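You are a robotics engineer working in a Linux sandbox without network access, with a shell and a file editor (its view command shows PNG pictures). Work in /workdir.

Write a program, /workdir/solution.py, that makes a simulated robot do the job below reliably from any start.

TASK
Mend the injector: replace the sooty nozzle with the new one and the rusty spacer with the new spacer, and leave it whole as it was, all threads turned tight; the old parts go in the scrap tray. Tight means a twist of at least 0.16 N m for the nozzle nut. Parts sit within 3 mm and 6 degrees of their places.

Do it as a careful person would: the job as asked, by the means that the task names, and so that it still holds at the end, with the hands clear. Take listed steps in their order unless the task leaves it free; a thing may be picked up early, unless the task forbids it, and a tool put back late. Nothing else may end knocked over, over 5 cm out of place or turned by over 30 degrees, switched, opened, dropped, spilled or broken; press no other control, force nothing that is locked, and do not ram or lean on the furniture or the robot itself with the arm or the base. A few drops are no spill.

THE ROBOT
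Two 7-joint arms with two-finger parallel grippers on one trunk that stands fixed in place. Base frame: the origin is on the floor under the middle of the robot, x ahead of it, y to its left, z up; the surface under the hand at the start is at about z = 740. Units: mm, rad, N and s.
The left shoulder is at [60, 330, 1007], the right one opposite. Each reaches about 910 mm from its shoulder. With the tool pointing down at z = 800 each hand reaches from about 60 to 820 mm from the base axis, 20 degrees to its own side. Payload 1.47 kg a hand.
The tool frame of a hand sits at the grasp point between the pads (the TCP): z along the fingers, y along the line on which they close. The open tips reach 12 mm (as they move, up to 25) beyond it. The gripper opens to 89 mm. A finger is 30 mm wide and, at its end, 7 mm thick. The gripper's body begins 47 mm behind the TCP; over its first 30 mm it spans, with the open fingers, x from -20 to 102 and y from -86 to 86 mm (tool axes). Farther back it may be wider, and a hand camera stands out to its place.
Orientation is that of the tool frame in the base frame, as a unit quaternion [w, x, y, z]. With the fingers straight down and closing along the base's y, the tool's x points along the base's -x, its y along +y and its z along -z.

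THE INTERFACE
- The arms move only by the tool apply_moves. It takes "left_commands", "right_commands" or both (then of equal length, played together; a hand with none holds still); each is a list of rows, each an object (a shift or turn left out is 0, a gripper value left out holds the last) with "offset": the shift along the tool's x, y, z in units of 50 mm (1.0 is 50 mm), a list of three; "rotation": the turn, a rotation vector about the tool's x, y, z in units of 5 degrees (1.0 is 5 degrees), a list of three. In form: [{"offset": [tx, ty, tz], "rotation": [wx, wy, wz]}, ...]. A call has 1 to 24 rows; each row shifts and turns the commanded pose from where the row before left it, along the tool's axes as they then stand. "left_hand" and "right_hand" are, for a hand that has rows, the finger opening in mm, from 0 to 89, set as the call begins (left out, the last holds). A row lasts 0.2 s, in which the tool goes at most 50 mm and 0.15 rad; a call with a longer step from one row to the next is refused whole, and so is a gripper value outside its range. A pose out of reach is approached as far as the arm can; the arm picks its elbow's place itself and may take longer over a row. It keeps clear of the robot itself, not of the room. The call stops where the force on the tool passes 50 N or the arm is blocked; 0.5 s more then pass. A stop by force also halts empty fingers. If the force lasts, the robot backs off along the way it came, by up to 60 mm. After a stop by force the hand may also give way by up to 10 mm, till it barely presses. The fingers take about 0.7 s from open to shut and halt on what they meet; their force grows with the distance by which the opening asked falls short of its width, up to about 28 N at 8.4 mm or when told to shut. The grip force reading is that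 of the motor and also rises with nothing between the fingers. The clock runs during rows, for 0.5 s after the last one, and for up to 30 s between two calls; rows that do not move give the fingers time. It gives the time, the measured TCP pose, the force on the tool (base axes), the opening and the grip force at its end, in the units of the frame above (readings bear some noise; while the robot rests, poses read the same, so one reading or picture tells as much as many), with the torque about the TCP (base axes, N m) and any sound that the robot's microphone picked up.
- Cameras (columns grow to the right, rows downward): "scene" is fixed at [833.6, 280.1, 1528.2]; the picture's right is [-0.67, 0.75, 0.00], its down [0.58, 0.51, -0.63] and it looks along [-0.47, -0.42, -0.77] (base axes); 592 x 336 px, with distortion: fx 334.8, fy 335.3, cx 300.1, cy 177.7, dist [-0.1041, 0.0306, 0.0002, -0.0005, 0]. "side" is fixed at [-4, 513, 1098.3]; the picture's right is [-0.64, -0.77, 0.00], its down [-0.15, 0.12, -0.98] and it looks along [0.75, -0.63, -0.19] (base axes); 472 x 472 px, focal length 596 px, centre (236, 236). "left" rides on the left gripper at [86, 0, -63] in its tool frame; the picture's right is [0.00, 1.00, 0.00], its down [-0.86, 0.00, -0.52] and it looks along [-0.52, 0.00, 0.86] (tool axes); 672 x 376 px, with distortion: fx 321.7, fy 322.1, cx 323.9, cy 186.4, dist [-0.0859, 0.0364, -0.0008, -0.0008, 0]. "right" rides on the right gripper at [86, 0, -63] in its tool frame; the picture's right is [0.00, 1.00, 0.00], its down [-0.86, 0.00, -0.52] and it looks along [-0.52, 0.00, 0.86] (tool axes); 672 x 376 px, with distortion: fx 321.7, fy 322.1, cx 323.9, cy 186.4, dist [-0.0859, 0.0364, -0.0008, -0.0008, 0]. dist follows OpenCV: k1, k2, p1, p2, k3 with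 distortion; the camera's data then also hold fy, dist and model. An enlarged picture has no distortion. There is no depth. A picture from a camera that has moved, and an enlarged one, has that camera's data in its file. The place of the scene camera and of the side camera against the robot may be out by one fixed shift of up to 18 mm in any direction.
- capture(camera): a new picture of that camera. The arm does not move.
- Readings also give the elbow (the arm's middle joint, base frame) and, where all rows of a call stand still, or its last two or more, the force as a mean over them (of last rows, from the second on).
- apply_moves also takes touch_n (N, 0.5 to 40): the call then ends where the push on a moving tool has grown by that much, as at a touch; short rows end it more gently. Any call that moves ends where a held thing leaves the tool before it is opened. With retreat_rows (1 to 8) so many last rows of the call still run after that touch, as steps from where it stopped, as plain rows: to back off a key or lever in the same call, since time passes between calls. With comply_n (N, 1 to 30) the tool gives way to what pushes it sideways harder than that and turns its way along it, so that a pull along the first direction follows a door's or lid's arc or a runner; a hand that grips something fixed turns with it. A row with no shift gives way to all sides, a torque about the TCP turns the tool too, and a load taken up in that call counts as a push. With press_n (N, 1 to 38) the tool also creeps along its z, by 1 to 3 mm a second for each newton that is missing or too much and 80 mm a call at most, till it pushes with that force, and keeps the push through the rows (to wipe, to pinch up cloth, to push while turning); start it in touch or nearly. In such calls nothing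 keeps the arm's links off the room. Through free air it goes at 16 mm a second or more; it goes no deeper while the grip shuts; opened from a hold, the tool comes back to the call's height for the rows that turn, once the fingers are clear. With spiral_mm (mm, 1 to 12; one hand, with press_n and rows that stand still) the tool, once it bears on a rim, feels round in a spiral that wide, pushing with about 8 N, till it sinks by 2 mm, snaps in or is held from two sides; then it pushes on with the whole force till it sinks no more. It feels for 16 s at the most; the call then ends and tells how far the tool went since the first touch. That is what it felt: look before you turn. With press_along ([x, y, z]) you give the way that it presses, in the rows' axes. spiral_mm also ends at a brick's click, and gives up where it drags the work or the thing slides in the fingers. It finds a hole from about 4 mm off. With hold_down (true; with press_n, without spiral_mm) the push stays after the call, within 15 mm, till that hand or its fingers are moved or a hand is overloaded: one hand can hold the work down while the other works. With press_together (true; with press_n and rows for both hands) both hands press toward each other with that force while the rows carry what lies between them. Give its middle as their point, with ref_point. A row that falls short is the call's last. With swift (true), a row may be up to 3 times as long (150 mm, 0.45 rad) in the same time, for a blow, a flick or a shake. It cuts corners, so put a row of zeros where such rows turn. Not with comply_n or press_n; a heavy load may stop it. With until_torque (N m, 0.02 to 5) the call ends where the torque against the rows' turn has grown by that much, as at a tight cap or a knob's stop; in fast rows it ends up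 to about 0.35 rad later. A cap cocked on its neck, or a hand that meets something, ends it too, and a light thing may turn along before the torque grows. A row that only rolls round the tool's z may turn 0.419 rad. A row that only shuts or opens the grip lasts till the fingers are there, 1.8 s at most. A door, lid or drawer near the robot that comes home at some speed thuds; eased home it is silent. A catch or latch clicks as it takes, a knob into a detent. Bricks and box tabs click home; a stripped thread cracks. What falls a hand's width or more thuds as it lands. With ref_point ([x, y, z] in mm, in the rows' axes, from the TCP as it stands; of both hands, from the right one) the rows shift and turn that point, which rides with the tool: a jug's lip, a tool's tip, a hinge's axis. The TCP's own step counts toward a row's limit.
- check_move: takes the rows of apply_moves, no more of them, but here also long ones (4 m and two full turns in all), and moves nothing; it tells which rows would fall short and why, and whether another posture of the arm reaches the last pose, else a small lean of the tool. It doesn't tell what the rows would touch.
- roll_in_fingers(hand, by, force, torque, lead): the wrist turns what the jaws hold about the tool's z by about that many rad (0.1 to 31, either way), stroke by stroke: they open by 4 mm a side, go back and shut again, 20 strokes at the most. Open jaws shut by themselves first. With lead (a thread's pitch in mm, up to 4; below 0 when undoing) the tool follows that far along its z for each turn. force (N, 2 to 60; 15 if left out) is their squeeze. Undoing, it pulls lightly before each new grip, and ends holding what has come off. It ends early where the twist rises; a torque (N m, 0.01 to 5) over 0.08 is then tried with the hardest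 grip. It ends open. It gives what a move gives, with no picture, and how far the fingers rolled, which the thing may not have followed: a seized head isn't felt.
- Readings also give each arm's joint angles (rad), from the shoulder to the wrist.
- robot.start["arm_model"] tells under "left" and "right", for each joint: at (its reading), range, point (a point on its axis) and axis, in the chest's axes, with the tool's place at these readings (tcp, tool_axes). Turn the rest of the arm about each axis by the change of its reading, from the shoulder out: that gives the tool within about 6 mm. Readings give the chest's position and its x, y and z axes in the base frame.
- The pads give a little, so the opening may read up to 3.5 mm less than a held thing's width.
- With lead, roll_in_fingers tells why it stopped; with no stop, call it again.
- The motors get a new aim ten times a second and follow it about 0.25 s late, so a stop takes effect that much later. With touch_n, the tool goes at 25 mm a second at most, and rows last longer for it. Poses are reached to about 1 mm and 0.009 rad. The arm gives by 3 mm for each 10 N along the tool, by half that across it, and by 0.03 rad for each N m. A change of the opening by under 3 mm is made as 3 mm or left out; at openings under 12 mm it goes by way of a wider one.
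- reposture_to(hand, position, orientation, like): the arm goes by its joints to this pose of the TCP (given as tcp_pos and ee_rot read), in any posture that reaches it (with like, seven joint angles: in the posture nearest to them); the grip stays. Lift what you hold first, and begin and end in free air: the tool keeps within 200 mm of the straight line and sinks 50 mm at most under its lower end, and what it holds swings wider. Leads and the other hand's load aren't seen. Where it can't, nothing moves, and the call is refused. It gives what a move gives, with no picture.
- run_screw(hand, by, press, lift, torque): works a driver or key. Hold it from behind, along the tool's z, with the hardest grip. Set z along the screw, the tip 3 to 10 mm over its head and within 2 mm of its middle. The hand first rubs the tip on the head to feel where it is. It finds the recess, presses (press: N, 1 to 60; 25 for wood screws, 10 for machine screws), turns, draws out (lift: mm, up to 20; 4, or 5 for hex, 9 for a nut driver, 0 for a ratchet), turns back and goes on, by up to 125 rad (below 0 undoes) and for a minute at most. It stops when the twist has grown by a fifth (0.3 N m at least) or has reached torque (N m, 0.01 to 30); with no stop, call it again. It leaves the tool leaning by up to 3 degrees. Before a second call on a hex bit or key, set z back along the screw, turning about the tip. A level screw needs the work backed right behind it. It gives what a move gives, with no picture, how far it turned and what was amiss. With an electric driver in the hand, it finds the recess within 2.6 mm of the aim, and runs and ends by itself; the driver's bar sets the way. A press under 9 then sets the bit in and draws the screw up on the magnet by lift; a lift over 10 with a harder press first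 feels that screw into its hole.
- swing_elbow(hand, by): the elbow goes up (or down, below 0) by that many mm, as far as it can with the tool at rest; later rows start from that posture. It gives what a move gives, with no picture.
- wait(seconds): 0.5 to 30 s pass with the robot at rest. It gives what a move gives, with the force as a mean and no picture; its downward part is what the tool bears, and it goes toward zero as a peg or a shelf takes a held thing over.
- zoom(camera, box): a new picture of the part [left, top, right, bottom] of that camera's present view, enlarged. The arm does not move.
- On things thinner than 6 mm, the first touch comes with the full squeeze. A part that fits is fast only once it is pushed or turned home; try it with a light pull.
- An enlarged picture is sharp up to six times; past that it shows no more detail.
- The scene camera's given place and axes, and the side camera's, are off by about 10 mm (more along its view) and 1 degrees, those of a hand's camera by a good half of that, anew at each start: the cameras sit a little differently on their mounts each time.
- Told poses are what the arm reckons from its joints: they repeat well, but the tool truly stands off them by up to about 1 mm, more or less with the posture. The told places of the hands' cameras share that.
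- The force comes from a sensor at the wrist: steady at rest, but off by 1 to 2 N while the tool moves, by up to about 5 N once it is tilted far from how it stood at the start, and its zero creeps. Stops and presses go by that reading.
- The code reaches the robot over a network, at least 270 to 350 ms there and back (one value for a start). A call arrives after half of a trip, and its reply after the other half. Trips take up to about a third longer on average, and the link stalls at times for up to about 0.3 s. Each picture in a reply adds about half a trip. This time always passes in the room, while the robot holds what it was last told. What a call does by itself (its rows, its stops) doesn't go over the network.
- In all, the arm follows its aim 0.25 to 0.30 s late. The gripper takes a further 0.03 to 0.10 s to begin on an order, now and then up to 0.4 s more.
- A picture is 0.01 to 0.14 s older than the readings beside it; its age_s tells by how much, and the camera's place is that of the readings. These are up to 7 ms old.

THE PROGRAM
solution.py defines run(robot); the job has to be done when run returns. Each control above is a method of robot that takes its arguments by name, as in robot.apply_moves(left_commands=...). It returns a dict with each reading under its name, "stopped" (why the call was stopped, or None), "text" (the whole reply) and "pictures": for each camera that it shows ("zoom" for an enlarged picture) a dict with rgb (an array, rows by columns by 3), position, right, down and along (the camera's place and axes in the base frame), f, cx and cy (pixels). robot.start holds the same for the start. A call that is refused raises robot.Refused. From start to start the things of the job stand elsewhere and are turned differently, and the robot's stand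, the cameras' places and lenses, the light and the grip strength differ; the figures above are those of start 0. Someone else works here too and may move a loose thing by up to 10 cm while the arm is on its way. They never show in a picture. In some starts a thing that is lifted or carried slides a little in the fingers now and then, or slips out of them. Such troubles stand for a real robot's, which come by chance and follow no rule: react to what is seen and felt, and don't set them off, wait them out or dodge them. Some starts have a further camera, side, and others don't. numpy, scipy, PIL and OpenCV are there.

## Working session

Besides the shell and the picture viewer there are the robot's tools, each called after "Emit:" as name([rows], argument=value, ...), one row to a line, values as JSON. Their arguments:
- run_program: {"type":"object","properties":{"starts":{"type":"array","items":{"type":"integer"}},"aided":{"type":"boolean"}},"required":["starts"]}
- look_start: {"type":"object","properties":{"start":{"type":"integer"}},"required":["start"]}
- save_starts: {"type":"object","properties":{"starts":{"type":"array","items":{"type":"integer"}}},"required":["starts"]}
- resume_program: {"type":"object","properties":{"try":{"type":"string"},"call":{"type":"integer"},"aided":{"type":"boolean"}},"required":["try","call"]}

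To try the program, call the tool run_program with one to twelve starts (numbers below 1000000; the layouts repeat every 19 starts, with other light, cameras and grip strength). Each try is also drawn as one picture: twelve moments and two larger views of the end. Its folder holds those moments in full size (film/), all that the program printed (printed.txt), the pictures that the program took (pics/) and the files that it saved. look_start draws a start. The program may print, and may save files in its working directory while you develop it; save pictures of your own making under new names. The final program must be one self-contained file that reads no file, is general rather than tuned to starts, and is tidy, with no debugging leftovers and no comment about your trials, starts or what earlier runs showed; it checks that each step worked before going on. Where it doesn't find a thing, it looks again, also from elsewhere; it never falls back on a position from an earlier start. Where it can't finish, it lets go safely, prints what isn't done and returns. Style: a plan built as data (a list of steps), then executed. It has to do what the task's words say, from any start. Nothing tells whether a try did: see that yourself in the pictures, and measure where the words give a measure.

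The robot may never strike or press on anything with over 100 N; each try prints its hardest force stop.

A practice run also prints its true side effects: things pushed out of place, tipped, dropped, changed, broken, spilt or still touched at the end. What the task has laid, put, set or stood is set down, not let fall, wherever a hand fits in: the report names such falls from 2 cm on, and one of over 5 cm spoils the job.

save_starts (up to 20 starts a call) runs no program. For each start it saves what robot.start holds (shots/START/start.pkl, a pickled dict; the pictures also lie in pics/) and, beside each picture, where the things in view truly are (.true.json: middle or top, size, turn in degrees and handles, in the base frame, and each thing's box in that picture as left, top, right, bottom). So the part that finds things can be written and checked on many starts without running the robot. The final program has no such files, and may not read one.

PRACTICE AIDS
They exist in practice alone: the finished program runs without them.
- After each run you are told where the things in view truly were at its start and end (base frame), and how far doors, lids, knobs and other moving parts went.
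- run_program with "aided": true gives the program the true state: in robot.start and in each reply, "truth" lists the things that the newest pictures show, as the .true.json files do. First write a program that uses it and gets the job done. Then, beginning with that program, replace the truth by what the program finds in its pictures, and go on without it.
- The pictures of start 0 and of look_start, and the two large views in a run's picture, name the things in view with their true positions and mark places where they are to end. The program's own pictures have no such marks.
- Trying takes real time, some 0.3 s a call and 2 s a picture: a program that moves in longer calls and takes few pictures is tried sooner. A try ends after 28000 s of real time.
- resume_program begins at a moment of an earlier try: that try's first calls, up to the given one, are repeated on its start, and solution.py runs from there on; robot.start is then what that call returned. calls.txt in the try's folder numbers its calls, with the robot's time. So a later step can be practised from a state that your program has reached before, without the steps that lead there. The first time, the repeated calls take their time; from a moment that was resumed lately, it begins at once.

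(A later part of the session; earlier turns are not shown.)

View /workdir/runs/020_start1/film.png

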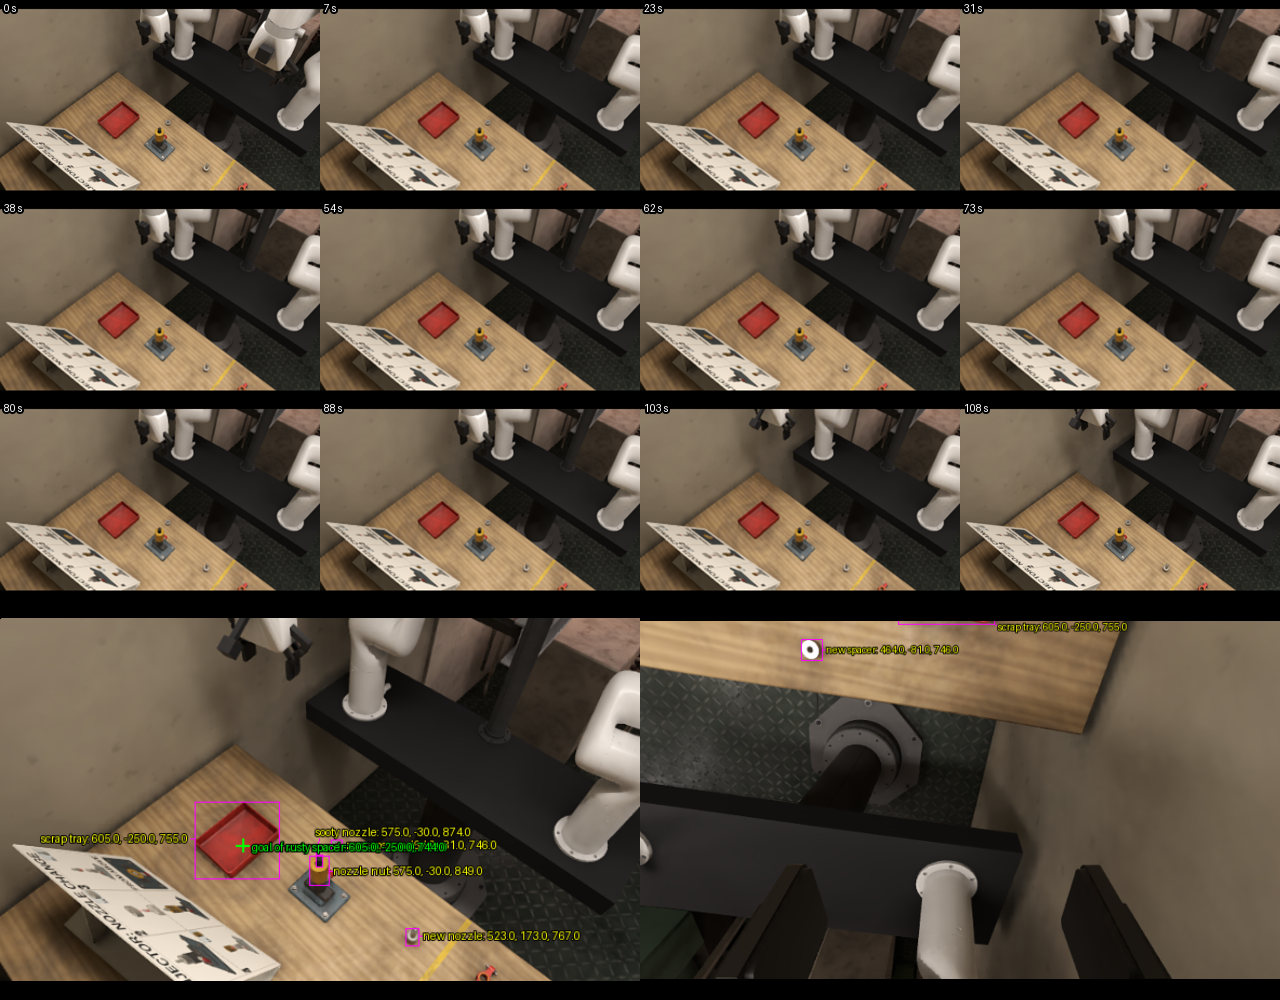

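```bash
cd /workdir && wc -l dev/core.py && sed -n 1,420p dev/core.py
```

```text
1492 dev/core.py
"""Mend the injector: fit the new spacer and nozzle, scrap the old ones, tighten the nut.

Things are found with the hand cameras, by colour and then by fitting the outline of each
turned part to the edges in an enlarged picture. PLAN lists the steps. Each step checks its
own result and raises Trouble where that fails; it is then tried again from a fresh look.
Lengths are in mm, angles in rad, places in the base frame.
"""
from collections import namedtuple
from functools import cached_property

import cv2
import numpy as np
from scipy.optimize import least_squares
from scipy.spatial.transform import Rotation
from devtools import note, shot, Logged  #dev

X, Y, Z = np.eye(3)

TABLE = 740             # rough level of the table, set right by touch
NUT_FOOT = 83           # heights over the table, from here on
PIN_TOP = 115
LOOKOUT = 210           # for a close view of the injector
TRAVEL = 262
OVERHEAD = 290          # over everything that stands on the table
TRAY_FLOOR, TRAY_RIM = 4, 30
TRAY_SIZE = np.array([150, 120])
PITCH = 1.5
THREAD_DEPTH = 6        # how far the nut goes down its thread
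TORQUE = 0.25           # N m
FINGERTIP = 25.5        # how far the nearly shut fingers reach beyond the TCP
CLEARANCE = 20          # how far over things a load is carried
FINGER_GAP = 14         # how much wider than a part the fingers open
CAMERA_PITCH = 0.543    # the lean at which a hand's camera looks straight down
LEAN_RANGE = (-0.52, 0.96)
STRAIGHT_WRIST = 0.3    # with the wrist bent by less, the elbow swings about
GOOD_FIT, SURE_FIT = 0.42, 0.58
FAIR_FIT = 0.35         # enough for faint edges, where nothing else could be taken for the part
NEAR_REACHES = (2, 1.2, 0.8, 0.6, 0.6)      # how far a fit looks for edges, round by round
FAR_REACHES = (3, 2) + NEAR_REACHES
TRIES = 12

Pose = namedtuple('Pose', 'foot axis')
Fit = namedtuple('Fit', 'score foot axis')
Tray = namedtuple('Tray', 'middle axes')
# The hand's attitude, its shift along the fingers' width, and whether it takes a lying part by its ends.
Grip = namedtuple('Grip', 'twist lean offset endwise')


class Trouble(Exception):
    """A step did not work out."""


def rot(vector):
    return Rotation.from_rotvec(vector).as_matrix()


def unit(vectors):
    return vectors / np.linalg.norm(vectors, axis=-1, keepdims=True)


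def wrap(angle):
    return (angle + np.pi) % (2 * np.pi) - np.pi


def heading(angle):
    return np.array([np.cos(angle), np.sin(angle), 0])


def level(point, z):
    return np.array([point[0], point[1], z], float)


def apart(one, other):
    """The distance seen from above."""
    return np.linalg.norm(one[..., :2] - other[..., :2], axis=-1)


def tilt(axis):
    return np.arccos(np.clip(axis[2], -1, 1))


def block(x_range, y_range, top):
    """A block as columns (x, y, top)."""
    xs, ys = (np.linspace(low, high, int((high - low) / 6) + 2) for low, high in (x_range, y_range))
    return np.array([(x, y, top) for x in xs for y in ys])


def disc(size):
    return cv2.getStructuringElement(cv2.MORPH_ELLIPSE, (int(size) | 1,) * 2)


# ------------------------------------------------------------------------------ the parts

class Shape:
    """A turned shape, given by the corners (radius, height) of its half section."""
    CELL = 0.1

    def __init__(self, corners, hold=0, ends=(1,)):
        self.corners = np.array(corners, float)
        self.radius, self.height = self.corners.max(0)
        self.hold = hold        # the height at which it is gripped
        self.ends = ends        # the ways up that it can stand and that can be told apart
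        solid = np.zeros((int(self.height / self.CELL) + 4, int(self.radius / self.CELL) + 4), np.uint8)
        cv2.fillPoly(solid, [np.round(self.corners / self.CELL + [0, 1]).astype(np.int32)], 1)
        self.solid = cv2.erode(solid, np.ones((5, 5))) > 0

    def middle(self, pose):
        return pose.foot + pose.axis * self.height / 2

    def flipped(self, pose):
        return Pose(pose.foot + pose.axis * self.height, -pose.axis)

    def lowest(self, pose):
        radii, heights = self.corners.T
        return pose.foot[2] + (heights * pose.axis[2] - radii * np.hypot(*pose.axis[:2])).min()

    def resting(self, point):
        """The poses in which it can rest on a level surface at this point."""
        standing = [Pose(point + Z * self.height * (end < 0), Z * end) for end in self.ends]
        lying = [Pose(point + Z * self.radius - heading(angle) * self.height / 2, heading(angle))
                 for angle in np.arange(60) * np.pi / 30]
        return standing + lying

    def edges(self, pose, eye):
        """Points and directions of the rims and outlines that can be seen from eye."""
        side = unit(np.cross(pose.axis, eye - pose.foot) + 1e-6 * np.cross(pose.axis, [1, 2, 3]))
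        frame = np.array([np.cross(side, pose.axis), side, pose.axis])
        eye = frame @ (eye - pose.foot)
        points, ways = [], []
        for r, h in self.corners[self.corners[:, 0] > 0]:
            turn = np.linspace(0, 2 * np.pi, int(4 * r), endpoint=False)
            points.append(np.c_[r * np.cos(turn), r * np.sin(turn), h + 0 * turn])
            ways.append(np.c_[-np.sin(turn), np.cos(turn), 0 * turn])
        for (r0, h0), (r1, h1) in zip(self.corners, self.corners[1:]):
            if h1 - h0 < 3:
                continue
            cos = (r0 + (r1 - r0) / (h1 - h0) * (eye[2] - h0)) / max(eye[0], 1e-6)
            for sin in np.array([-1, 1]) * np.sqrt(1 - cos ** 2) if abs(cos) < 1 else ():
                ends = np.array([[r0 * cos, r0 * sin, h0], [r1 * cos, r1 * sin, h1]])
                points.append(np.linspace(*ends, int((h1 - h0) / 1.5) + 2)[1:-1])
                ways.append(np.tile(unit(ends[1] - ends[0]), (len(points[-1]), 1)))
        points, ways = np.vstack(points), np.vstack(ways)
        rays = points[:, None] + unit(eye - points)[:, None] * np.geomspace(0.5, 90, 50)[:, None]
        rows = np.clip(rays[..., 2] / self.CELL + 1.5, 0, self.solid.shape[0] - 1)
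        columns = np.minimum(np.hypot(rays[..., 0], rays[..., 1]) / self.CELL + 0.5, self.solid.shape[1] - 1)
        seen = ~self.solid[rows.astype(int), columns.astype(int)].any(1)
        return pose.foot + points[seen] @ frame, ways[seen] @ frame


SPACER = Shape([(3.4, 1), (4.4, 0), (12, 0), (12, 11.4), (11.5, 11.9), (4.4, 11.9), (3.4, 10.9)], hold=6)
NOZZLE = Shape([(0, 12), (3.4, 12), (3.4, 0), (12, 0), (12, 20.4), (10.6, 21.8), (6.1, 21.8), (6.1, 48.6),
                (2, 54), (0, 54)], hold=11)
NUT = Shape([(13, 46), (13, 0), (17.4, 0), (17.4, 50.3), (16.9, 51), (7.9, 51), (7, 50), (7, 46)],
            hold=26, ends=(1, -1))
# The nut with a nozzle standing out of it: screwed home, and only put on.
CROWN, LOOSE_CROWN = (Shape([(0, 0), (17.4, 0), (17.4, 50.3), (16.9, 51), (7.8, 51), (6.1, 51), (6.1, top - 5.4),
                             (2, top), (0, top)]) for top in (77.8, 77.8 - THREAD_DEPTH))
# What the whole injector hides, from the table up.
COLUMN = Shape([(0, 0), (22, 0), (22, 140), (10, 167), (0, 167)])
# The holder (plate, jaws, bolts) and the injector's body (flange, inlet, stem, pin); x runs along the inlet.
FIXTURE = np.vstack([block((-40, 40), (-55, 55), 10), block((-24, 24), (-28, 28), 20),
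                     *(block((x - 5, x + 5), (y - 5, y + 5), 18) for x in (-29, 29) for y in (-45, 45)),
                     block((-14, 14), (-31, 31), 34), block((0, 42), (-9, 9), 53),
                     block((-13, 13), (-13, 13), 95), block((-3, 3), (-3, 3), PIN_TOP)])


class Part:
    def __init__(self, name, shape, colour, seat, guide=PIN_TOP):
        self.name, self.shape, self.colour = name, shape, colour
        self.seat = seat            # the height of its foot over the table when it is in its place
        self.guide = guide          # the height of the tip over which it is slid on
        self.pose = None            # where it was last seen or felt
        self.mistaken = []          # where something else was taken for it from afar
        self.tried = []             # the places and grips with which it could not be picked up

    def seen_at(self, fit):
        upturned = self.shape is SPACER and fit.axis[2] < -0.1
        self.pose = SPACER.flipped(fit) if upturned else Pose(fit.foot, fit.axis)

    def span(self, grip):
        return self.shape.height if grip.endwise else self.width

    def square(self, point, closing):
        """Jaws that have shut about this point, along that line, have centred and straightened it."""
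        axis = unit(self.pose.axis - closing * (self.pose.axis @ closing))
        handle = self.handle - closing * ((self.handle - point) @ closing)
        self.pose = Pose(handle - axis * self.shape.hold, axis)

    @property
    def middle(self):
        return self.shape.middle(self.pose)

    @property
    def handle(self):
        return self.pose.foot + self.pose.axis * self.shape.hold

    @property
    def worn(self):
        return self.colour in ('soot', 'rust')

    @property
    def width(self):
        return 2 * self.shape.radius


# ------------------------------------------------------------------------------ seeing

class View:
    """An enlarged picture, with its camera's place corrected by the mount's error."""

    def __init__(self, picture, mount, wood):
        self.picture, self.wood = picture, wood
        self.f, self.centre = picture['f'], np.array([picture['cx'], picture['cy']])
        self.size = np.array(picture['rgb'].shape[1::-1])
        self.remount(mount)
        self.slope_maps = {}

    def remount(self, mount):
        axes = np.array([self.picture[key] for key in ('right', 'down', 'along')])
        self.eye = self.picture['position'] + mount[:3] @ axes
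        self.axes = rot(mount[3:]) @ axes

    def project(self, points):
        seen = (points - self.eye) @ self.axes.T
        return seen[..., :2] / np.maximum(seen[..., 2:], 1) * self.f + self.centre

    def shows(self, pixels, border=2):
        return ((pixels >= border) & (pixels < self.size - border)).all(-1)

    def sample(self, mask, points):
        """The mask's values at these points; False for those outside the picture."""
        pixels = self.project(points)
        u, v = np.moveaxis(np.clip(pixels, 0, self.size - 1).astype(int), -1, 0)
        return mask[v, u] & self.shows(pixels)

    def scale(self, point):
        """Pixels to the millimetre at this point."""
        return self.f / max(self.axes[2] @ (point - self.eye), 1)

    def meet(self, pixels, point, normal=Z):
        """Where the rays of these pixels meet the plane through point."""
        rays = ((pixels - self.centre) / self.f) @ self.axes[:2] + self.axes[2]
        return self.eye + rays * ((point - self.eye) @ normal / (rays @ normal))[..., None]

    @cached_property
    def tones(self):
        """Lightness, redness and yellowness, on a scale of logarithms."""
        red, green, blue = np.log(self.picture['rgb'].astype(np.float32) + 10).transpose(2, 0, 1)
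        return np.dstack([(red + 2 * green + blue) / 4, red - green, green - blue])

    @cached_property
    def colours(self):
        """Masks of the materials, told by how they differ from the table's wood."""
        light, red, yellow = (cv2.GaussianBlur(self.tones, (0, 0), 1.2) - self.wood).transpose(2, 0, 1)
        steel = (yellow < -0.13) & (red < 0.1)
        gleam = (self.picture['rgb'][..., 1] > 235) & (yellow > -0.05)
        wood = (red + yellow + 0.15 * light > -0.15) & (red < 0.18) & (yellow < 0.2) & (light > -0.9)
        paint = (yellow >= 0.2) & (light > -0.3) & (red < 0.08)
        tray = (red > 0.27) & (yellow < 0.05)
        return {
            'table': wood | paint,
            'tray': tray,
            'bench': wood | paint | tray,
            'brass': (yellow > 0.22) & (red < 0.45) | gleam,
            'steel': steel & (light > -1),
            'paper': steel & (light > 0),
            'plate': steel & (red < -0.13),
            'soot': (light < -0.85) & (red < 0.12) & (yellow < 0.05),
            'rust': (light < -0.2) & (red > 0.12) & (red < 0.45) & (np.abs(yellow - 0.04) < 0.16),
        }

    def slopes(self, blur):
        """The tensor of the picture's gradients, in units of its noise."""
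        blur = max(1.0, round(blur * 4) / 4)
        if blur not in self.slope_maps:
            tones = cv2.GaussianBlur(self.tones * np.float32([1, 2, 2]), (0, 0), blur)
            du, dv = cv2.Sobel(tones, -1, 1, 0), cv2.Sobel(tones, -1, 0, 1)
            slopes = np.dstack([(du * du).sum(2), (du * dv).sum(2), (dv * dv).sum(2)])
            self.slope_maps[blur] = slopes / (np.median(slopes[..., 0] + slopes[..., 2]) + 1e-6)
        return self.slope_maps[blur]

    def outline(self, shape, pose):
        """The shape's edge points, with their pixels, normals and weights in this picture."""
        points, ways = shape.edges(pose, self.eye)
        pixels = self.project(points)
        along = self.project(points + 0.1 * ways) - pixels + 1e-9
        lengths = np.linalg.norm(along, axis=1)
        return points, pixels, unit(along)[:, ::-1] * [1, -1], lengths / lengths.mean()

    def silhouette(self, shape, pose):
        """The mask of the pixels that the shape covers."""
        mask = np.zeros(self.size[::-1], np.uint8)
        across = unit(np.cross(pose.axis, [1, 2, 3]))
        ring = rot(np.outer(np.arange(24) * np.pi / 12, pose.axis)) @ across
        rims = [self.project(pose.foot + h * pose.axis + r * ring) for r, h in shape.corners]
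        for pair in zip(rims, rims[1:]):
            cv2.fillConvexPoly(mask, cv2.convexHull(np.vstack(pair).astype(np.int32)), 1)
        return mask > 0

    def patches(self, mask, z, smallest, largest):
        """The middles, at the level z, of the patches of about that size that lie on the bench."""
        mask = cv2.morphologyEx(mask.astype(np.uint8), cv2.MORPH_CLOSE, disc(7))
        count, labels, stats, _ = cv2.connectedComponentsWithStats(mask)
        found = []
        for label, (left, top, width, height, area) in list(enumerate(stats))[1:]:
            point = self.meet(np.array([left + width / 2, top + height / 2]), z * Z)
            scale = self.scale(point)
            if np.sqrt(area) / scale > smallest and max(width, height) / scale < largest:
                patch = (labels == label).astype(np.uint8)
                if self.colours['bench'][cv2.dilate(patch, disc(13)) > cv2.dilate(patch, disc(7))].mean() > 0.35:
                    found.append(point)
        return found


def power_across(slopes, normals):
    u, v = normals[..., 0], normals[..., 1]
    return np.maximum(slopes[..., 0] * u * u + 2 * slopes[..., 1] * u * v + slopes[..., 2] * v * v, 0)


def slide(view, shape, guesses, reach, normal=Z):
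    """Slide each guessed pose over the picture, in the plane of that normal; the best come first."""
    scale = view.scale(shape.middle(guesses[0]))
    shrink = min(1.0, 1.5 / scale)
    span = int(reach * scale * shrink) + 1
    slopes = view.slopes(0.3 * scale)
    maps = []
    for angle in np.arange(12) * np.pi / 12:
        clear = (power_across(slopes, heading(angle)) / (slopes[..., 0] + slopes[..., 2] + 6)) ** 4
        clear = cv2.resize(clear.astype(np.float32), None, fx=shrink, fy=shrink, interpolation=cv2.INTER_AREA)
        maps.append(np.pad(clear - 0.7 * cv2.GaussianBlur(clear, (0, 0), 4), 2 * span))
    fits = []
    for guess in guesses:
        _, pixels, normals, weights = view.outline(shape, guess)
        bins = np.round(np.arctan2(normals[:, 1], normals[:, 0]) * 12 / np.pi).astype(int) % 12
        corners = np.round((pixels + 0.5) * shrink - 0.5).astype(int) + span
        total = np.zeros((2 * span + 1,) * 2)
        for (u, v), index, weight in zip(corners, bins, weights):
            patch = maps[index][v:v + len(total), u:u + len(total)]
            if min(u, v) >= 0 and patch.shape == total.shape:
                total += weight * patch
        shift = (np.array(np.unravel_index(total.argmax(), total.shape))[::-1] - span) / shrink
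        middle = shape.middle(guess)
        moved = view.meet(view.project(middle) + shift, middle, normal) - middle
        fits.append(Fit(total.max() / len(pixels), guess.foot + moved, guess.axis))
    return sorted(fits, key=lambda fit: -fit.score)


def nearest_edges(slopes, pixels, normals, reach):
    """How far along its normal each point's edge lies, and how clear that edge is."""
    steps = np.linspace(-reach, reach, 21)
    line = (pixels[:, None] + steps[:, None] * normals[:, None]).astype(np.float32)
    found = cv2.remap(slopes, line, None, cv2.INTER_LINEAR)
    power = power_across(found, normals[:, None])
    clear = (power / (found[..., 0] + found[..., 2] + 3)) ** 2
    peak = (power[:, 1:-1] >= power[:, :-2]) & (power[:, 1:-1] > power[:, 2:])
    merit = peak * clear[:, 1:-1] * np.exp(-2 * (steps[1:-1] / reach) ** 2)
    index, best = np.arange(len(merit)), merit.argmax(1)
    before, at, after = (np.sqrt(power[index, best + k]) for k in range(3))
    between = np.clip(0.5 * (after - before) / (np.abs(2 * at - before - after) + 1e-6), -0.5, 0.5)
    return steps[best + 1] + between * reach / 10, merit[index, best]


def refine(view, shape, pose, shifts, turns=(), reaches=NEAR_REACHES):
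    """Shift and turn the shape, in the given ways only, till its edges lie on the picture's.

    The score, from 0 to 1, is high only where edges of every direction are matched.
    """
    scale = view.scale(shape.middle(pose))
    slopes = view.slopes(0.2 * scale)
    for reach in np.maximum(np.array(reaches) * scale, 2.5):
        points, pixels, normals, weights = view.outline(shape, pose)
        offsets, merit = nearest_edges(slopes, pixels, normals, reach)
        middle = shape.middle(pose)
        moves = list(shifts) + [np.cross(turn, points - middle) / 20 for turn in turns]
        effect = np.array([((view.project(points + move / 10) - pixels) * normals).sum(1) * 10 for move in moves])
        step = np.zeros(len(moves))
        for _ in range(4):
            trust = effect * weights * merit / (1 + (3 * (offsets - step @ effect) / reach) ** 2)
            step = np.linalg.solve(trust @ effect.T + np.eye(len(moves)), trust @ offsets)
        axis = rot(step[len(shifts):] @ np.reshape(turns, (-1, 3)) / 20) @ pose.axis
        pose = Pose(middle + step[:len(shifts)] @ np.array(shifts) - axis * shape.height / 2, axis)
    across = (normals @ np.array([heading(angle)[:2] for angle in np.arange(8) * np.pi / 8]).T) ** 4
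    weakest = ((weights * merit) @ across / (weights @ across)).min()
    return Fit(np.sqrt((weights * merit).mean() * weakest), *pose)


def best(fits, likely=np.zeros(3)):
    """The best fit. Where there is little in it, the one with its axis the likely way."""
    return max(fits, key=lambda fit: fit.score + 0.035 * (fit.axis @ likely > 0.8))


def knurl_up(view, pose):
    """The pose of a lying nut, turned end for end if the grooves are on the wrong half of it."""
    facing = unit(np.cross(pose.axis, np.cross(view.eye - NUT.middle(pose), pose.axis)))
    arc = pose.foot + rot(np.outer(np.linspace(-0.8, 0.8, 60), pose.axis)) @ facing * NUT.radius
    roughness = []
    for heights in (np.arange(8, 19), np.arange(33, 44)):
        pixels = np.float32(view.project(arc + heights[:, None, None] * pose.axis))
        light = cv2.remap(view.tones, pixels, None, cv2.INTER_LINEAR)[..., 0]
        roughness.append(np.abs(np.diff(light.mean(0), 2)).mean())
    return NUT.flipped(pose) if roughness[0] > roughness[1] else pose


def fit_resting(view, shape, point, reach, likely):
    """The best pose of a shape that stands or lies near this point of the bench."""
    slid = slide(view, shape, shape.resting(point), reach)
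    poses = slid[:3] + [max(slid, key=lambda fit: fit.axis @ way) for way in (likely, -slid[0].axis)]
    poses = [knurl_up(view, pose) if shape is NUT and not pose.axis[2] else pose for pose in poses]
    flat = best([refine(view, shape, pose, [X, Y], [Z]) for pose in poses], likely)
    free = best([refine(view, shape, pose, [X, Y, Z], [X, Y, Z], FAR_REACHES) for pose in poses], likely)
    propped = free.score > flat.score + 0.05 and -2 < shape.lowest(free) - point[2] < 32
    return free if propped else flat


def fit_stacked(view, forms, origin):
    """The best pose of one of these shapes at, or somewhat over, its height on the injector's axis."""
    sideways, free, snug = view.axes[0], [], []
    for shape, height in forms.items():
        guesses = [Pose(origin + (height + higher) * Z, Z) for higher in (0, 6, 12, 18, 24)]
        for pose in guesses[:1] + slide(view, shape, guesses, 7, np.cross(sideways, Z))[:2]:
```

```bash
cd /workdir && sed -n 420,860p dev/core.py
```

```text
        for pose in guesses[:1] + slide(view, shape, guesses, 7, np.cross(sideways, Z))[:2]:
            free.append(refine(view, shape, pose, [X, Y, Z], [X, Y]))
            snug.append(refine(view, shape, pose, [Z, sideways]))
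    return best(snug) if best(snug).score > max(best(free).score - 0.1, GOOD_FIT) else best(free)


def fit_caught(view, part, origin):
    """The best pose of a part that hangs, perhaps aslant, on the tip over which it is slid."""
    axes = [Z] + [rot(slant * heading(angle)) @ Z for slant in (0.17, 0.34) for angle in np.arange(6) * np.pi / 3]
    heights = np.arange(part.seat + 4, part.guide + 6, 7)
    guesses = [Pose(origin + height * Z, axis) for height in heights for axis in axes]
    slid = slide(view, part.shape, guesses, 9, np.cross(view.axes[0], Z))
    return best(refine(view, part.shape, fit, [X, Y, Z], [X, Y], FAR_REACHES) for fit in slid[:6])


def fit_crown(view, point, reach):
    """The nut over this point of the table, seen by a camera whose place is only roughly known."""
    guesses = [Pose(point + NUT_FOOT * Z + depth * view.axes[2], Z) for depth in np.linspace(-21, 21, 7)]
    return best(refine(view, CROWN, fit, [X, Y, Z], (), FAR_REACHES) for fit in slide(view, CROWN, guesses, reach)[:4])


def stands_out(view, shape, pose):
    """Whether the bench shows round the shape's outline, and less of it within."""
    inside = view.silhouette(shape, pose)
    distance = cv2.distanceTransform(np.uint8(~inside), cv2.DIST_L2, 3) / view.scale(shape.middle(pose))
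    around, bench = (distance > 1) & (distance < 5), view.colours['bench']
    return inside.any() and around.any() and bench[around].mean() > max(bench[inside].mean() + 0.15, 0.55)


def colour_of(view, shape, pose):
    """Whether the shape at this pose looks like brass, soot, rust or bright steel."""
    inside = view.silhouette(shape, pose)
    if not inside.any():
        return None
    note('      colour', ' '.join('%s %.2f' % (c, view.colours[c][inside].mean()) for c in ('brass', 'steel', 'soot', 'rust', 'tray')), np.median(view.tones[inside], 0) - view.wood, 'p85 %.2f' % (np.percentile(view.tones[inside][:, 0], 85) - view.wood[0]), level=2)  #dev
    for colour, share in (('brass', 0.3), ('rust', 0.45), ('tray', 0.5)):
        if view.colours[colour][inside].mean() > share:
            return colour
    dull = np.percentile(view.tones[inside][:, 0], 85) < view.wood[0] - 0.55
    return 'soot' if dull and shape is NOZZLE else 'steel'


def find_inlet(views, origin):
    """The direction of the injector's side inlet, told by its red cap."""
    angles = np.arange(120) * np.pi / 60
    caps = np.array([origin + 36 * heading(angle) + 44 * Z for angle in angles])
    votes = sum(view.sample(view.colours['tray'], caps) for view in views)
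    return angles[sum(np.roll(votes, shift) * (9 - abs(shift)) for shift in range(-8, 9)).argmax()]


def fit_tray(view, table):
    """The tray, if the picture shows the whole of it, and the middle of what it shows."""
    mask = cv2.morphologyEx(view.colours['tray'].astype(np.uint8), cv2.MORPH_OPEN, disc(3))
    contours = cv2.findContours(mask, cv2.RETR_EXTERNAL, cv2.CHAIN_APPROX_SIMPLE)[0]
    if not contours:
        return None, None
    hull = cv2.convexHull(max(contours, key=cv2.contourArea))[:, 0].astype(float)
    low, high = (np.float32(view.meet(hull, (table + z) * Z)[:, :2]) for z in (2, TRAY_RIM))
    area, footprint = cv2.intersectConvexConvex(low, high)
    if area < 3000:
        return None, None
    middle, size, angle = cv2.minAreaRect(footprint)
    middle = level(middle, table + TRAY_FLOOR)
    note('    tray', middle, size, angle, level=2)  #dev
    if np.abs(sorted(size, reverse=True) - TRAY_SIZE).max() > 10:
        return None, middle
    angle = np.radians(angle + 90 * (size[0] < size[1]))
    return Tray(middle, np.array([heading(angle), heading(angle + np.pi / 2)])), middle


class Chart:
    """The table from above: where it is bare, and what stands on it, as columns (x, y, top)."""
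    CELL = 4

    def __init__(self, views, origin):
        steps = np.mgrid[-280:420:self.CELL, -520:640:self.CELL, 0:1]
        self.cells = origin + steps[..., 0].transpose(1, 2, 0)
        self.origin = origin
        seen, bare, paper = np.zeros((3,) + self.cells.shape[:2], bool)
        for view in views:
            seen |= view.shows(view.project(self.cells))
            bare |= view.sample(view.colours['table'], self.cells)
            paper |= view.sample(view.colours['paper'], self.cells)
        bare = cv2.morphologyEx(bare.astype(np.uint8), cv2.MORPH_OPEN, disc(3))
        top = self.hulls(bare, 10000)
        paper &= apart(self.cells, origin) > 100
        tall = self.hulls(cv2.morphologyEx(np.uint8(paper > bare), cv2.MORPH_OPEN, disc(5)), 200)
        heights = np.minimum(20 + 2 * self.CELL * np.cumsum(tall, 0), OVERHEAD - 20)    # a leaflet leans back
        leaflets = (self.cells + heights[..., None] * Z)[::2, ::2][tall[::2, ::2]]
        right_edge = self.cells[top][:, 1].min(initial=origin[1] - 350)
        wall = self.cells[::2, 0] * [1, 0, 1] + [0, right_edge - 40, OVERHEAD]
        self.tall = np.vstack([leaflets, wall])
        self.low = self.cells[(cv2.erode(np.uint8(top), disc(5)) > bare) & seen & ~tall] + 25 * Z
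        self.elbow_room, self.inland = (cv2.distanceTransform(np.uint8(mask), cv2.DIST_L2, 5) * self.CELL
                                        for mask in (bare, top))
        shot('chart', np.dstack([bare * 120, tall * 255, ((cv2.erode(np.uint8(top), disc(5)) > bare) & seen) * 255]).astype(np.uint8)[::-1, ::-1])  #dev

    @staticmethod
    def hulls(mask, least_area):
        filled = np.zeros_like(mask)
        for contour in cv2.findContours(mask, cv2.RETR_EXTERNAL, cv2.CHAIN_APPROX_SIMPLE)[0]:
            if cv2.contourArea(contour) > least_area:
                cv2.fillConvexPoly(filled, cv2.convexHull(contour), 1)
        return filled > 0

    def forget(self, point, radius):
        self.low = self.low[apart(self.low, point) > radius]

    def bare_spots(self, margin):
        """Spots near the injector with that much bare table round them, and how far from its edges they lie."""
        spots = self.cells[::6, ::6]
        bare = (self.elbow_room[::6, ::6] > margin) & (apart(spots, self.origin) < 240)
        return zip(spots[bare], self.inland[::6, ::6][bare])


# ------------------------------------------------------------------------------ moving

class Arm:
    """One arm with its gripper and camera.

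    The tool's attitude is given by a twist (0: the camera faces away from the arm's shoulder)
    and a lean about the line on which the fingers close (above 0: the camera rises).
    """
    TWIST_RANGE = 2.65

    def __init__(self, robot, side):
        self.robot, self.side = robot, side
        self.model = {key: np.array(value) for key, value in robot.start['arm_model'][side].items()}
        self.chest = np.array(robot.start['chest position'])
        self.shoulder = self.chest + self.model['point'][0]
        self.sign = 1 if side == 'right' else -1
        self.read(robot.start)
        self.aim = self.position, self.rotation
        self.lens = robot.start['pictures'][side]
        self.lens_place = (self.lens['position'] - self.position) @ self.rotation
        self.lens_axes = np.array([self.lens[key] for key in ('right', 'down', 'along')]) @ self.rotation
        self.mount, self.wood = np.zeros(6), None
        self.origin = TABLE * Z     # where the injector's axis meets the table, as this arm reckons
        self.load, self.load_pose, self.load_width = None, None, None

    def read(self, reply):
        self.position = np.array(reply[self.side + '_tcp_pos'], float)
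        self.rotation = Rotation.from_quat(np.roll(reply[self.side + '_ee_rot'], -1)).as_matrix()
        self.opening = reply[self.side + '_opening']
        self.joints = np.array(reply[self.side + '_joint angles'])

    @property
    def lean(self):
        lean = np.arctan2(self.aim[1][2, 0], -self.aim[1][2, 2])
        return lean * (abs(lean) > 0.05)

    def call(self, control, **arguments):
        """Run a control and tell why it stopped, if it did. A lost load is trouble."""
        try:
            reply = getattr(self.robot, control)(**arguments)
        except self.robot.Refused as refusal:
            raise Trouble(f'{control} was refused: {refusal}') from None
        self.read(reply)
        if self.load:
            self.load.pose = self.carried()
            if self.opening < self.load_width - 4 or 'left the tool' in (reply['stopped'] or ''):
                self.aim = self.position, self.rotation
                lost, self.load = self.load, None
                self.empty_fingers()
                raise Trouble(f'the {lost.name} slipped out of the fingers')
        return reply['stopped']

    def empty_fingers(self):
        """After a slip the fingers may shut on something slimmer. Take that down by touch and let go."""
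        self.follow([self.aim] * 3)
        if self.opening > 3:
            self.feel_down(self.origin[2] + FINGERTIP, OVERHEAD)
            self.let_go()

    def take(self, part):
        self.load, self.load_width = part, self.opening
        self.load_pose = Pose((part.pose.foot - self.position) @ self.rotation, part.pose.axis @ self.rotation)

    def carried(self):
        return Pose(self.position + self.rotation @ self.load_pose.foot, self.rotation @ self.load_pose.axis)

    def bearing(self, point):
        return np.arctan2(point[1] - self.shoulder[1], point[0] - self.shoulder[0])

    def attitude(self, point, twist=0, lean=0):
        return rot(Z * (self.bearing(point) - twist)) @ np.diag([1, -1, -1]) @ rot(Y * lean)

    def twist_facing(self, point, direction):
        """The twist that turns the camera's side of the hand to this direction."""
        return wrap(self.bearing(point) - np.arctan2(direction[1], direction[0]))

    def links(self, joints):
        """The joints' points and axes, and the tool's place and attitude."""
        turn, shift, points, axes = np.eye(3), self.chest, [], []
        steps = rot(self.model['axis'] * (joints - self.model['at'])[:, None])
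        for point, axis, step in zip(self.model['point'], self.model['axis'], steps):
            points.append(turn @ point + shift)
            axes.append(turn @ axis)
            turn, shift = turn @ step, shift + turn @ (point - step @ point)
        return np.array(points), np.array(axes), turn @ self.model['tcp'] + shift, turn @ self.model['tool_axes'].T

    def solve(self, joints, point, rotation, first=1):
        """Joint angles for this pose, or None. The joints before the first are left as they are."""
        for _ in range(30):
            points, axes, tcp, reached = self.links(joints)
            error = np.r_[point - tcp, 300 * Rotation.from_matrix(rotation @ reached.T).as_rotvec()]
            if np.abs(error).max() < 0.2:
                low, high = self.model['range'].T
                return joints if (low + 0.08 < joints).all() and (joints < high - 0.08).all() else None
            effect = np.vstack([np.cross(axes, tcp - points).T, 300 * axes.T]) * (np.arange(7) >= first)
            step = effect.T @ np.linalg.solve(effect @ effect.T + 25 * np.eye(6), error)
            joints = joints + step * min(1, 0.4 / np.abs(step).max())
        return None

    def posture(self, point, twist=0, lean=0):
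        """Joint angles for this pose, or None. The right elbow is kept away from the wall beside it."""
        bearing, rotation = self.bearing(point), self.attitude(point, twist, lean)
        joints = self.solve(np.array([self.sign * bearing, 0, 0, 1.9, 0, 1.2, self.sign * twist]), point, rotation)
        if joints is not None and self.side == 'right' and joints[1] < 0 < bearing:
            joints = self.solve(joints + [-bearing, 0, bearing, 0, 0, 0, 0], point, rotation)
        return joints

    def swing_to(self, point, twist, lean):
        """Go by the joints to a pose nearby. False if it is out of reach."""
        joints, rotation = self.posture(point, twist, lean), self.attitude(point, twist, lean)
        if joints is None:
            return False
        stopped = self.call('reposture_to', hand=self.side, position=point.tolist(), like=joints.tolist(),
                            orientation=np.roll(Rotation.from_matrix(rotation).as_quat(), 1).tolist())
        self.aim = (self.position, self.rotation) if stopped else (point, rotation)
        if stopped:
            raise Trouble(stopped)
        return True

    def travel(self, point, twist=0, lean=0):
        """Go to a pose by way of travelling height. Lower than overhead, the hand leans only on the spot."""
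        if self.posture(point, twist, lean) is None:
            raise Trouble(f'the {self.side} hand cannot reach {point.round()}')
        self.rise()
        ceiling = self.origin[2] + OVERHEAD
        if self.lean and self.position[2] < ceiling:
            self.swing_to(self.position, self.twist_facing(self.position, self.rotation[:, 0]), 0)
        over = level(point, max(point[2], self.origin[2] + TRAVEL))
        start = np.r_[self.position, self.sign * self.joints[6], self.lean]
        end = np.r_[over, twist, lean * (over[2] >= ceiling)]
        stages = list(np.linspace(start, end, int(np.linalg.norm(over - self.position) / 160) + 2)[1:])
        if end[4] != lean:
            stages.append(np.r_[over, twist, lean])
        reached = [self.swing_to(stage[:3], *stage[3:]) for stage in stages]
        if not reached[-1]:
            raise Trouble(f'the {self.side} hand cannot reach {over.round()}')
        if point[2] < over[2]:
            self.go_level(point[2], 12)

    def follow(self, poses, **options):
        """Move through these poses (position, rotation), one to a row. Tells why it stopped, if it did."""
        for first in range(0, len(poses), 24):
            (position, rotation), rows = self.aim, []
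            for pose in poses[first:first + 24]:
                turn = Rotation.from_matrix(rotation.T @ pose[1]).as_rotvec(degrees=True)
                rows.append({'offset': ((pose[0] - position) @ rotation / 50).tolist(), 'rotation': (turn / 5).tolist()})
                position, rotation = pose
            stopped = self.call('apply_moves', **{self.side + '_commands': rows}, **options)
            astray = stopped or options.get('press_n') or np.linalg.norm(position - self.position) > 3
            self.aim = (self.position, self.rotation) if astray else (position, rotation)
            if stopped:
                return stopped
        return None

    def glide(self, shift, turn=np.zeros(3), rows=1, **options):
        """Shift and turn evenly, in that many rows."""
        position, rotation = self.aim
        shares = np.arange(1, rows + 1) / rows
        return self.follow([(position + share * shift, rot(share * turn) @ rotation) for share in shares], **options)

    def go_level(self, z, step, **options):
        """Go straight up or down to the level z, in rows of about that length."""
        way = z - self.aim[0][2]
        return self.glide(Z * way, rows=int(abs(way) / step) + 1, **options)

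    def route(self, columns, point, twist, lean):
        """Short steps that take the load to over this point, no higher than the columns on the way call for."""
        position, rotation = self.aim
        wrist = self.sign * self.joints[6]
        start = np.r_[position[:2], wrist + wrap(self.twist_facing(position, rotation[:, 0]) - wrist), self.lean]
        end = np.r_[point[:2], twist, lean]
        steps = np.arange(int(np.abs((end - start) / [4, 4, 0.05, 0.03]).max()) + 2)
        way = np.linspace(start, end, len(steps))
        levels = np.array([self.lowest_level(columns, stage[:2], *stage[2:]) for stage in way])
        levels = np.minimum(np.maximum.accumulate(levels), np.maximum.accumulate(levels[::-1])[::-1])
        levels[0] = max(levels[0], position[2])
        levels = (levels - 6 * np.abs(steps - steps[:, None])).max(1)
        return [(level(stage, z), self.attitude(stage, *stage[2:])) for stage, z in zip(way, levels)]

    def keeps_elbow_in(self, route):
        """Whether the hand can take this route, and rise at its end, without the elbow swinging out to the wall."""
        point, rotation = route[-1]
        ascent = [(level(point, z), rotation) for z in np.linspace(point[2], self.origin[2] + TRAVEL, 6)]
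        joints = self.joints
        limit = min(self.origin[1] - 320, self.links(joints)[0][3, 1] - 5)
        for pose in route[::3] + ascent:
            joints = self.solve(joints, *pose, first=0)
            if joints is None or joints[5] < STRAIGHT_WRIST or self.links(joints)[0][3, 1] < limit:
                return False
        return True

    def carry(self, columns, point, twist, lean):
        """Take the load slowly to over this point."""
        route = self.route(columns, point, twist, lean)
        note('   carry', self.load.name, point, twist, lean, [int(p[0][2] - self.origin[2]) for p in route[::6]])  #dev
        stopped = self.go_level(route[0][0][2], 5, touch_n=10) or self.follow(route, touch_n=10)
        if stopped or apart(self.position, point) > 5:
            raise Trouble(f'the {self.load.name} met something on its way')

    def rise(self):
        safe = self.origin[2] + TRAVEL
        if self.position[2] < safe - 20:
            stopped = self.go_level(self.position[2] + 20, 5) or self.go_level(safe, 20)
            if stopped:
                raise Trouble(stopped)

    def feel_down(self, z, slack):
        """Go down gently till something is touched near the level z. False if nothing is."""
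        if self.aim[0][2] > z + slack and self.go_level(z + slack, 5, touch_n=4):
            return True
        return bool(self.go_level(z - 6, 1.5, touch_n=3))

    def set_fingers(self, opening):
        self.load = None
        self.follow([self.aim], **{self.side + '_hand': opening})

    def let_go(self):
        self.set_fingers(self.opening + FINGER_GAP + 1)

    def zoom(self, box):
        try:
            reply = self.robot.zoom(camera=self.side, box=[float(edge) for edge in box])
        except self.robot.Refused as refusal:
            raise Trouble(f'zoom was refused: {refusal}') from None
        return View(reply['pictures']['zoom'], self.mount, self.wood)

    def look_wide(self):
        view = self.zoom([0, 0, *self.lens['rgb'].shape[1::-1]])
        if self.wood is None:
            self.wood = view.wood = np.median(view.tones[40:230, 100:-100].reshape(-1, 3), 0)
        return view

    def look_at(self, point, radius):
        """An enlarged picture of what lies within that radius of the point."""
        seen = self.lens_axes @ ((point - self.position) @ self.rotation - self.lens_place)
        flat = seen[:2] / seen[2]
        k1, k2 = self.lens['dist'][:2]
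        middle = flat * (1 + k1 * (flat @ flat) + k2 * (flat @ flat) ** 2) * self.lens['f']
        middle += [self.lens['cx'], self.lens['cy']]
        size = np.array(self.lens['rgb'].shape[1::-1])
        half = np.minimum(size * max(self.lens['f'] * radius / seen[2], 30) / size[1], size / 2)
        middle = np.clip(middle, half, size - half)
        return self.zoom([*(middle - half), *(middle + half)])

    def look_down(self, eye):
        """A wide picture from straight above, with the camera at eye; None if that is out of reach."""
        point = eye - np.diag([1, -1, -1]) @ rot(Y * CAMERA_PITCH) @ self.lens_place
        twist = self.twist_facing(point, X)
        if self.posture(point, twist, CAMERA_PITCH) is None:
            return None
        self.travel(point, twist, CAMERA_PITCH)
        return self.look_wide()

    def bulk(self, point, twist, lean, opening):
        """The hand at this pose as a heap of balls: their centres and radii."""
        finger = [(x, opening / 2 + y, z, r) for x, y, z, r in
                  [(-9, 3, 20, 6), (0, 3, 20, 6), (9, 3, 20, 6), (-7, 7, 5, 9), (7, 7, 5, 9),
                   (0, 12, -18, 17), (0, 20, -50, 24)]]
        body = [(0, 22, -80, 38), (0, 0, -125, 46), (-45, 0, -125, 30), (0, 0, -185, 50), (0, 0, -245, 60),
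                (-70, 0, -245, 60 * (lean > 0)), (88, 0, -66, 24), (55, 0, -85, 24)]
        balls = np.array(finger + body, float)
        balls = np.vstack([balls, balls * [1, -1, 1, 1]])
        return point + balls[:, :3] @ self.attitude(point, twist, lean).T, balls[:, 3]

    def room(self, columns, point, twist, lean, opening):
        """The least gap between the hand at this pose and these columns; below 0 they would meet."""
        centres, radii = self.bulk(point, twist, lean, opening)
        columns = columns[apart(columns, point) < 200 + 200 * abs(lean)]
        over = np.maximum(centres[:, None, 2] - columns[:, 2], 0)
        return (np.hypot(apart(centres[:, None], columns), over) - radii[:, None]).min(initial=100)

    def hanging(self, point, twist, lean):
        """The load's pose with the hand at this pose."""
        rotation = self.attitude(point, twist, lean)
        return Pose(point + rotation @ self.load_pose.foot, rotation @ self.load_pose.axis)

    def lowest_level(self, columns, point, twist, lean):
        """The lowest level over this point at which hand and load clear the table and these columns."""
        point, shape, table = level(point, 0), self.load.shape, self.origin[2]
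        columns = columns[apart(columns, point) < 200 + 200 * abs(lean)]
        centres, radii = self.bulk(point, twist, lean, self.opening)
        depths = (radii[:, None] + 10) ** 2 - apart(centres[:, None], columns) ** 2
        rests = np.where(depths > 0, columns[:, 2] + np.sqrt(np.abs(depths)), 0).max(1, initial=0)
        hand = (np.maximum(rests, table + radii + 10) - centres[:, 2]).max()
        pose = self.hanging(point, twist, lean)
        span = shape.radius + shape.height / 2 * np.sin(tilt(pose.axis)) + 10
        under = columns[apart(columns, shape.middle(pose)) < span, 2].max(initial=table)
        return max(hand, under + CLEARANCE - shape.lowest(pose))

    def fits(self, columns, spot, twist, lean, opening, least_room):
        """Whether the hand can hold a part that rests at this spot, with that much room round it."""
        point = spot + 15 * Z - 18 * self.attitude(spot, twist, lean)[:, 2]
        return self.room(columns, point, twist, lean, opening) > least_room and self.reaches(point, twist, lean)

    def reaches(self, point, twist, lean):
        """Whether the hand can come down on this pose with its wrist well bent."""
        postures = (self.posture(place, twist, lean) for place in (point, level(point, self.origin[2] + TRAVEL)))
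        bent = (joints is not None and joints[5] > STRAIGHT_WRIST for joints in postures)
        return abs(twist) < self.TWIST_RANGE + 1.2 * min(lean, 0) and all(bent)


# ------------------------------------------------------------------------------ the job

class Job:
    def __init__(self, robot):
        self.right, self.left = Arm(robot, 'right'), Arm(robot, 'left')
        self.parked = set()
        self.chart, self.tray, self.fixture = None, None, None
        self.nut = Part('nut', NUT, 'brass', NUT_FOOT + THREAD_DEPTH, guide=107 + NOZZLE.height)
        parts = [self.nut, Part('new spacer', SPACER, 'steel', 95), Part('new nozzle', NOZZLE, 'steel', 107),
                 Part('rusty spacer', SPACER, 'rust', 95), Part('sooty nozzle', NOZZLE, 'soot', 107)]
        self.parts = {part.name: part for part in parts}

    # -------------------------------------------------------------------------- sharing the space

    def park(self, arm):
        if arm in self.parked:
            return
        if arm is self.left:
            twist = np.clip(arm.sign * arm.joints[6], -2.4, 2.4)
            arm.travel(level(arm.shoulder + [210, 120, 0], TABLE + 390), twist)
        else:
            arm.travel(np.array([440, arm.origin[1] - 270, TABLE + 390]))
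        self.parked.add(arm)

    def use(self, arm):
```

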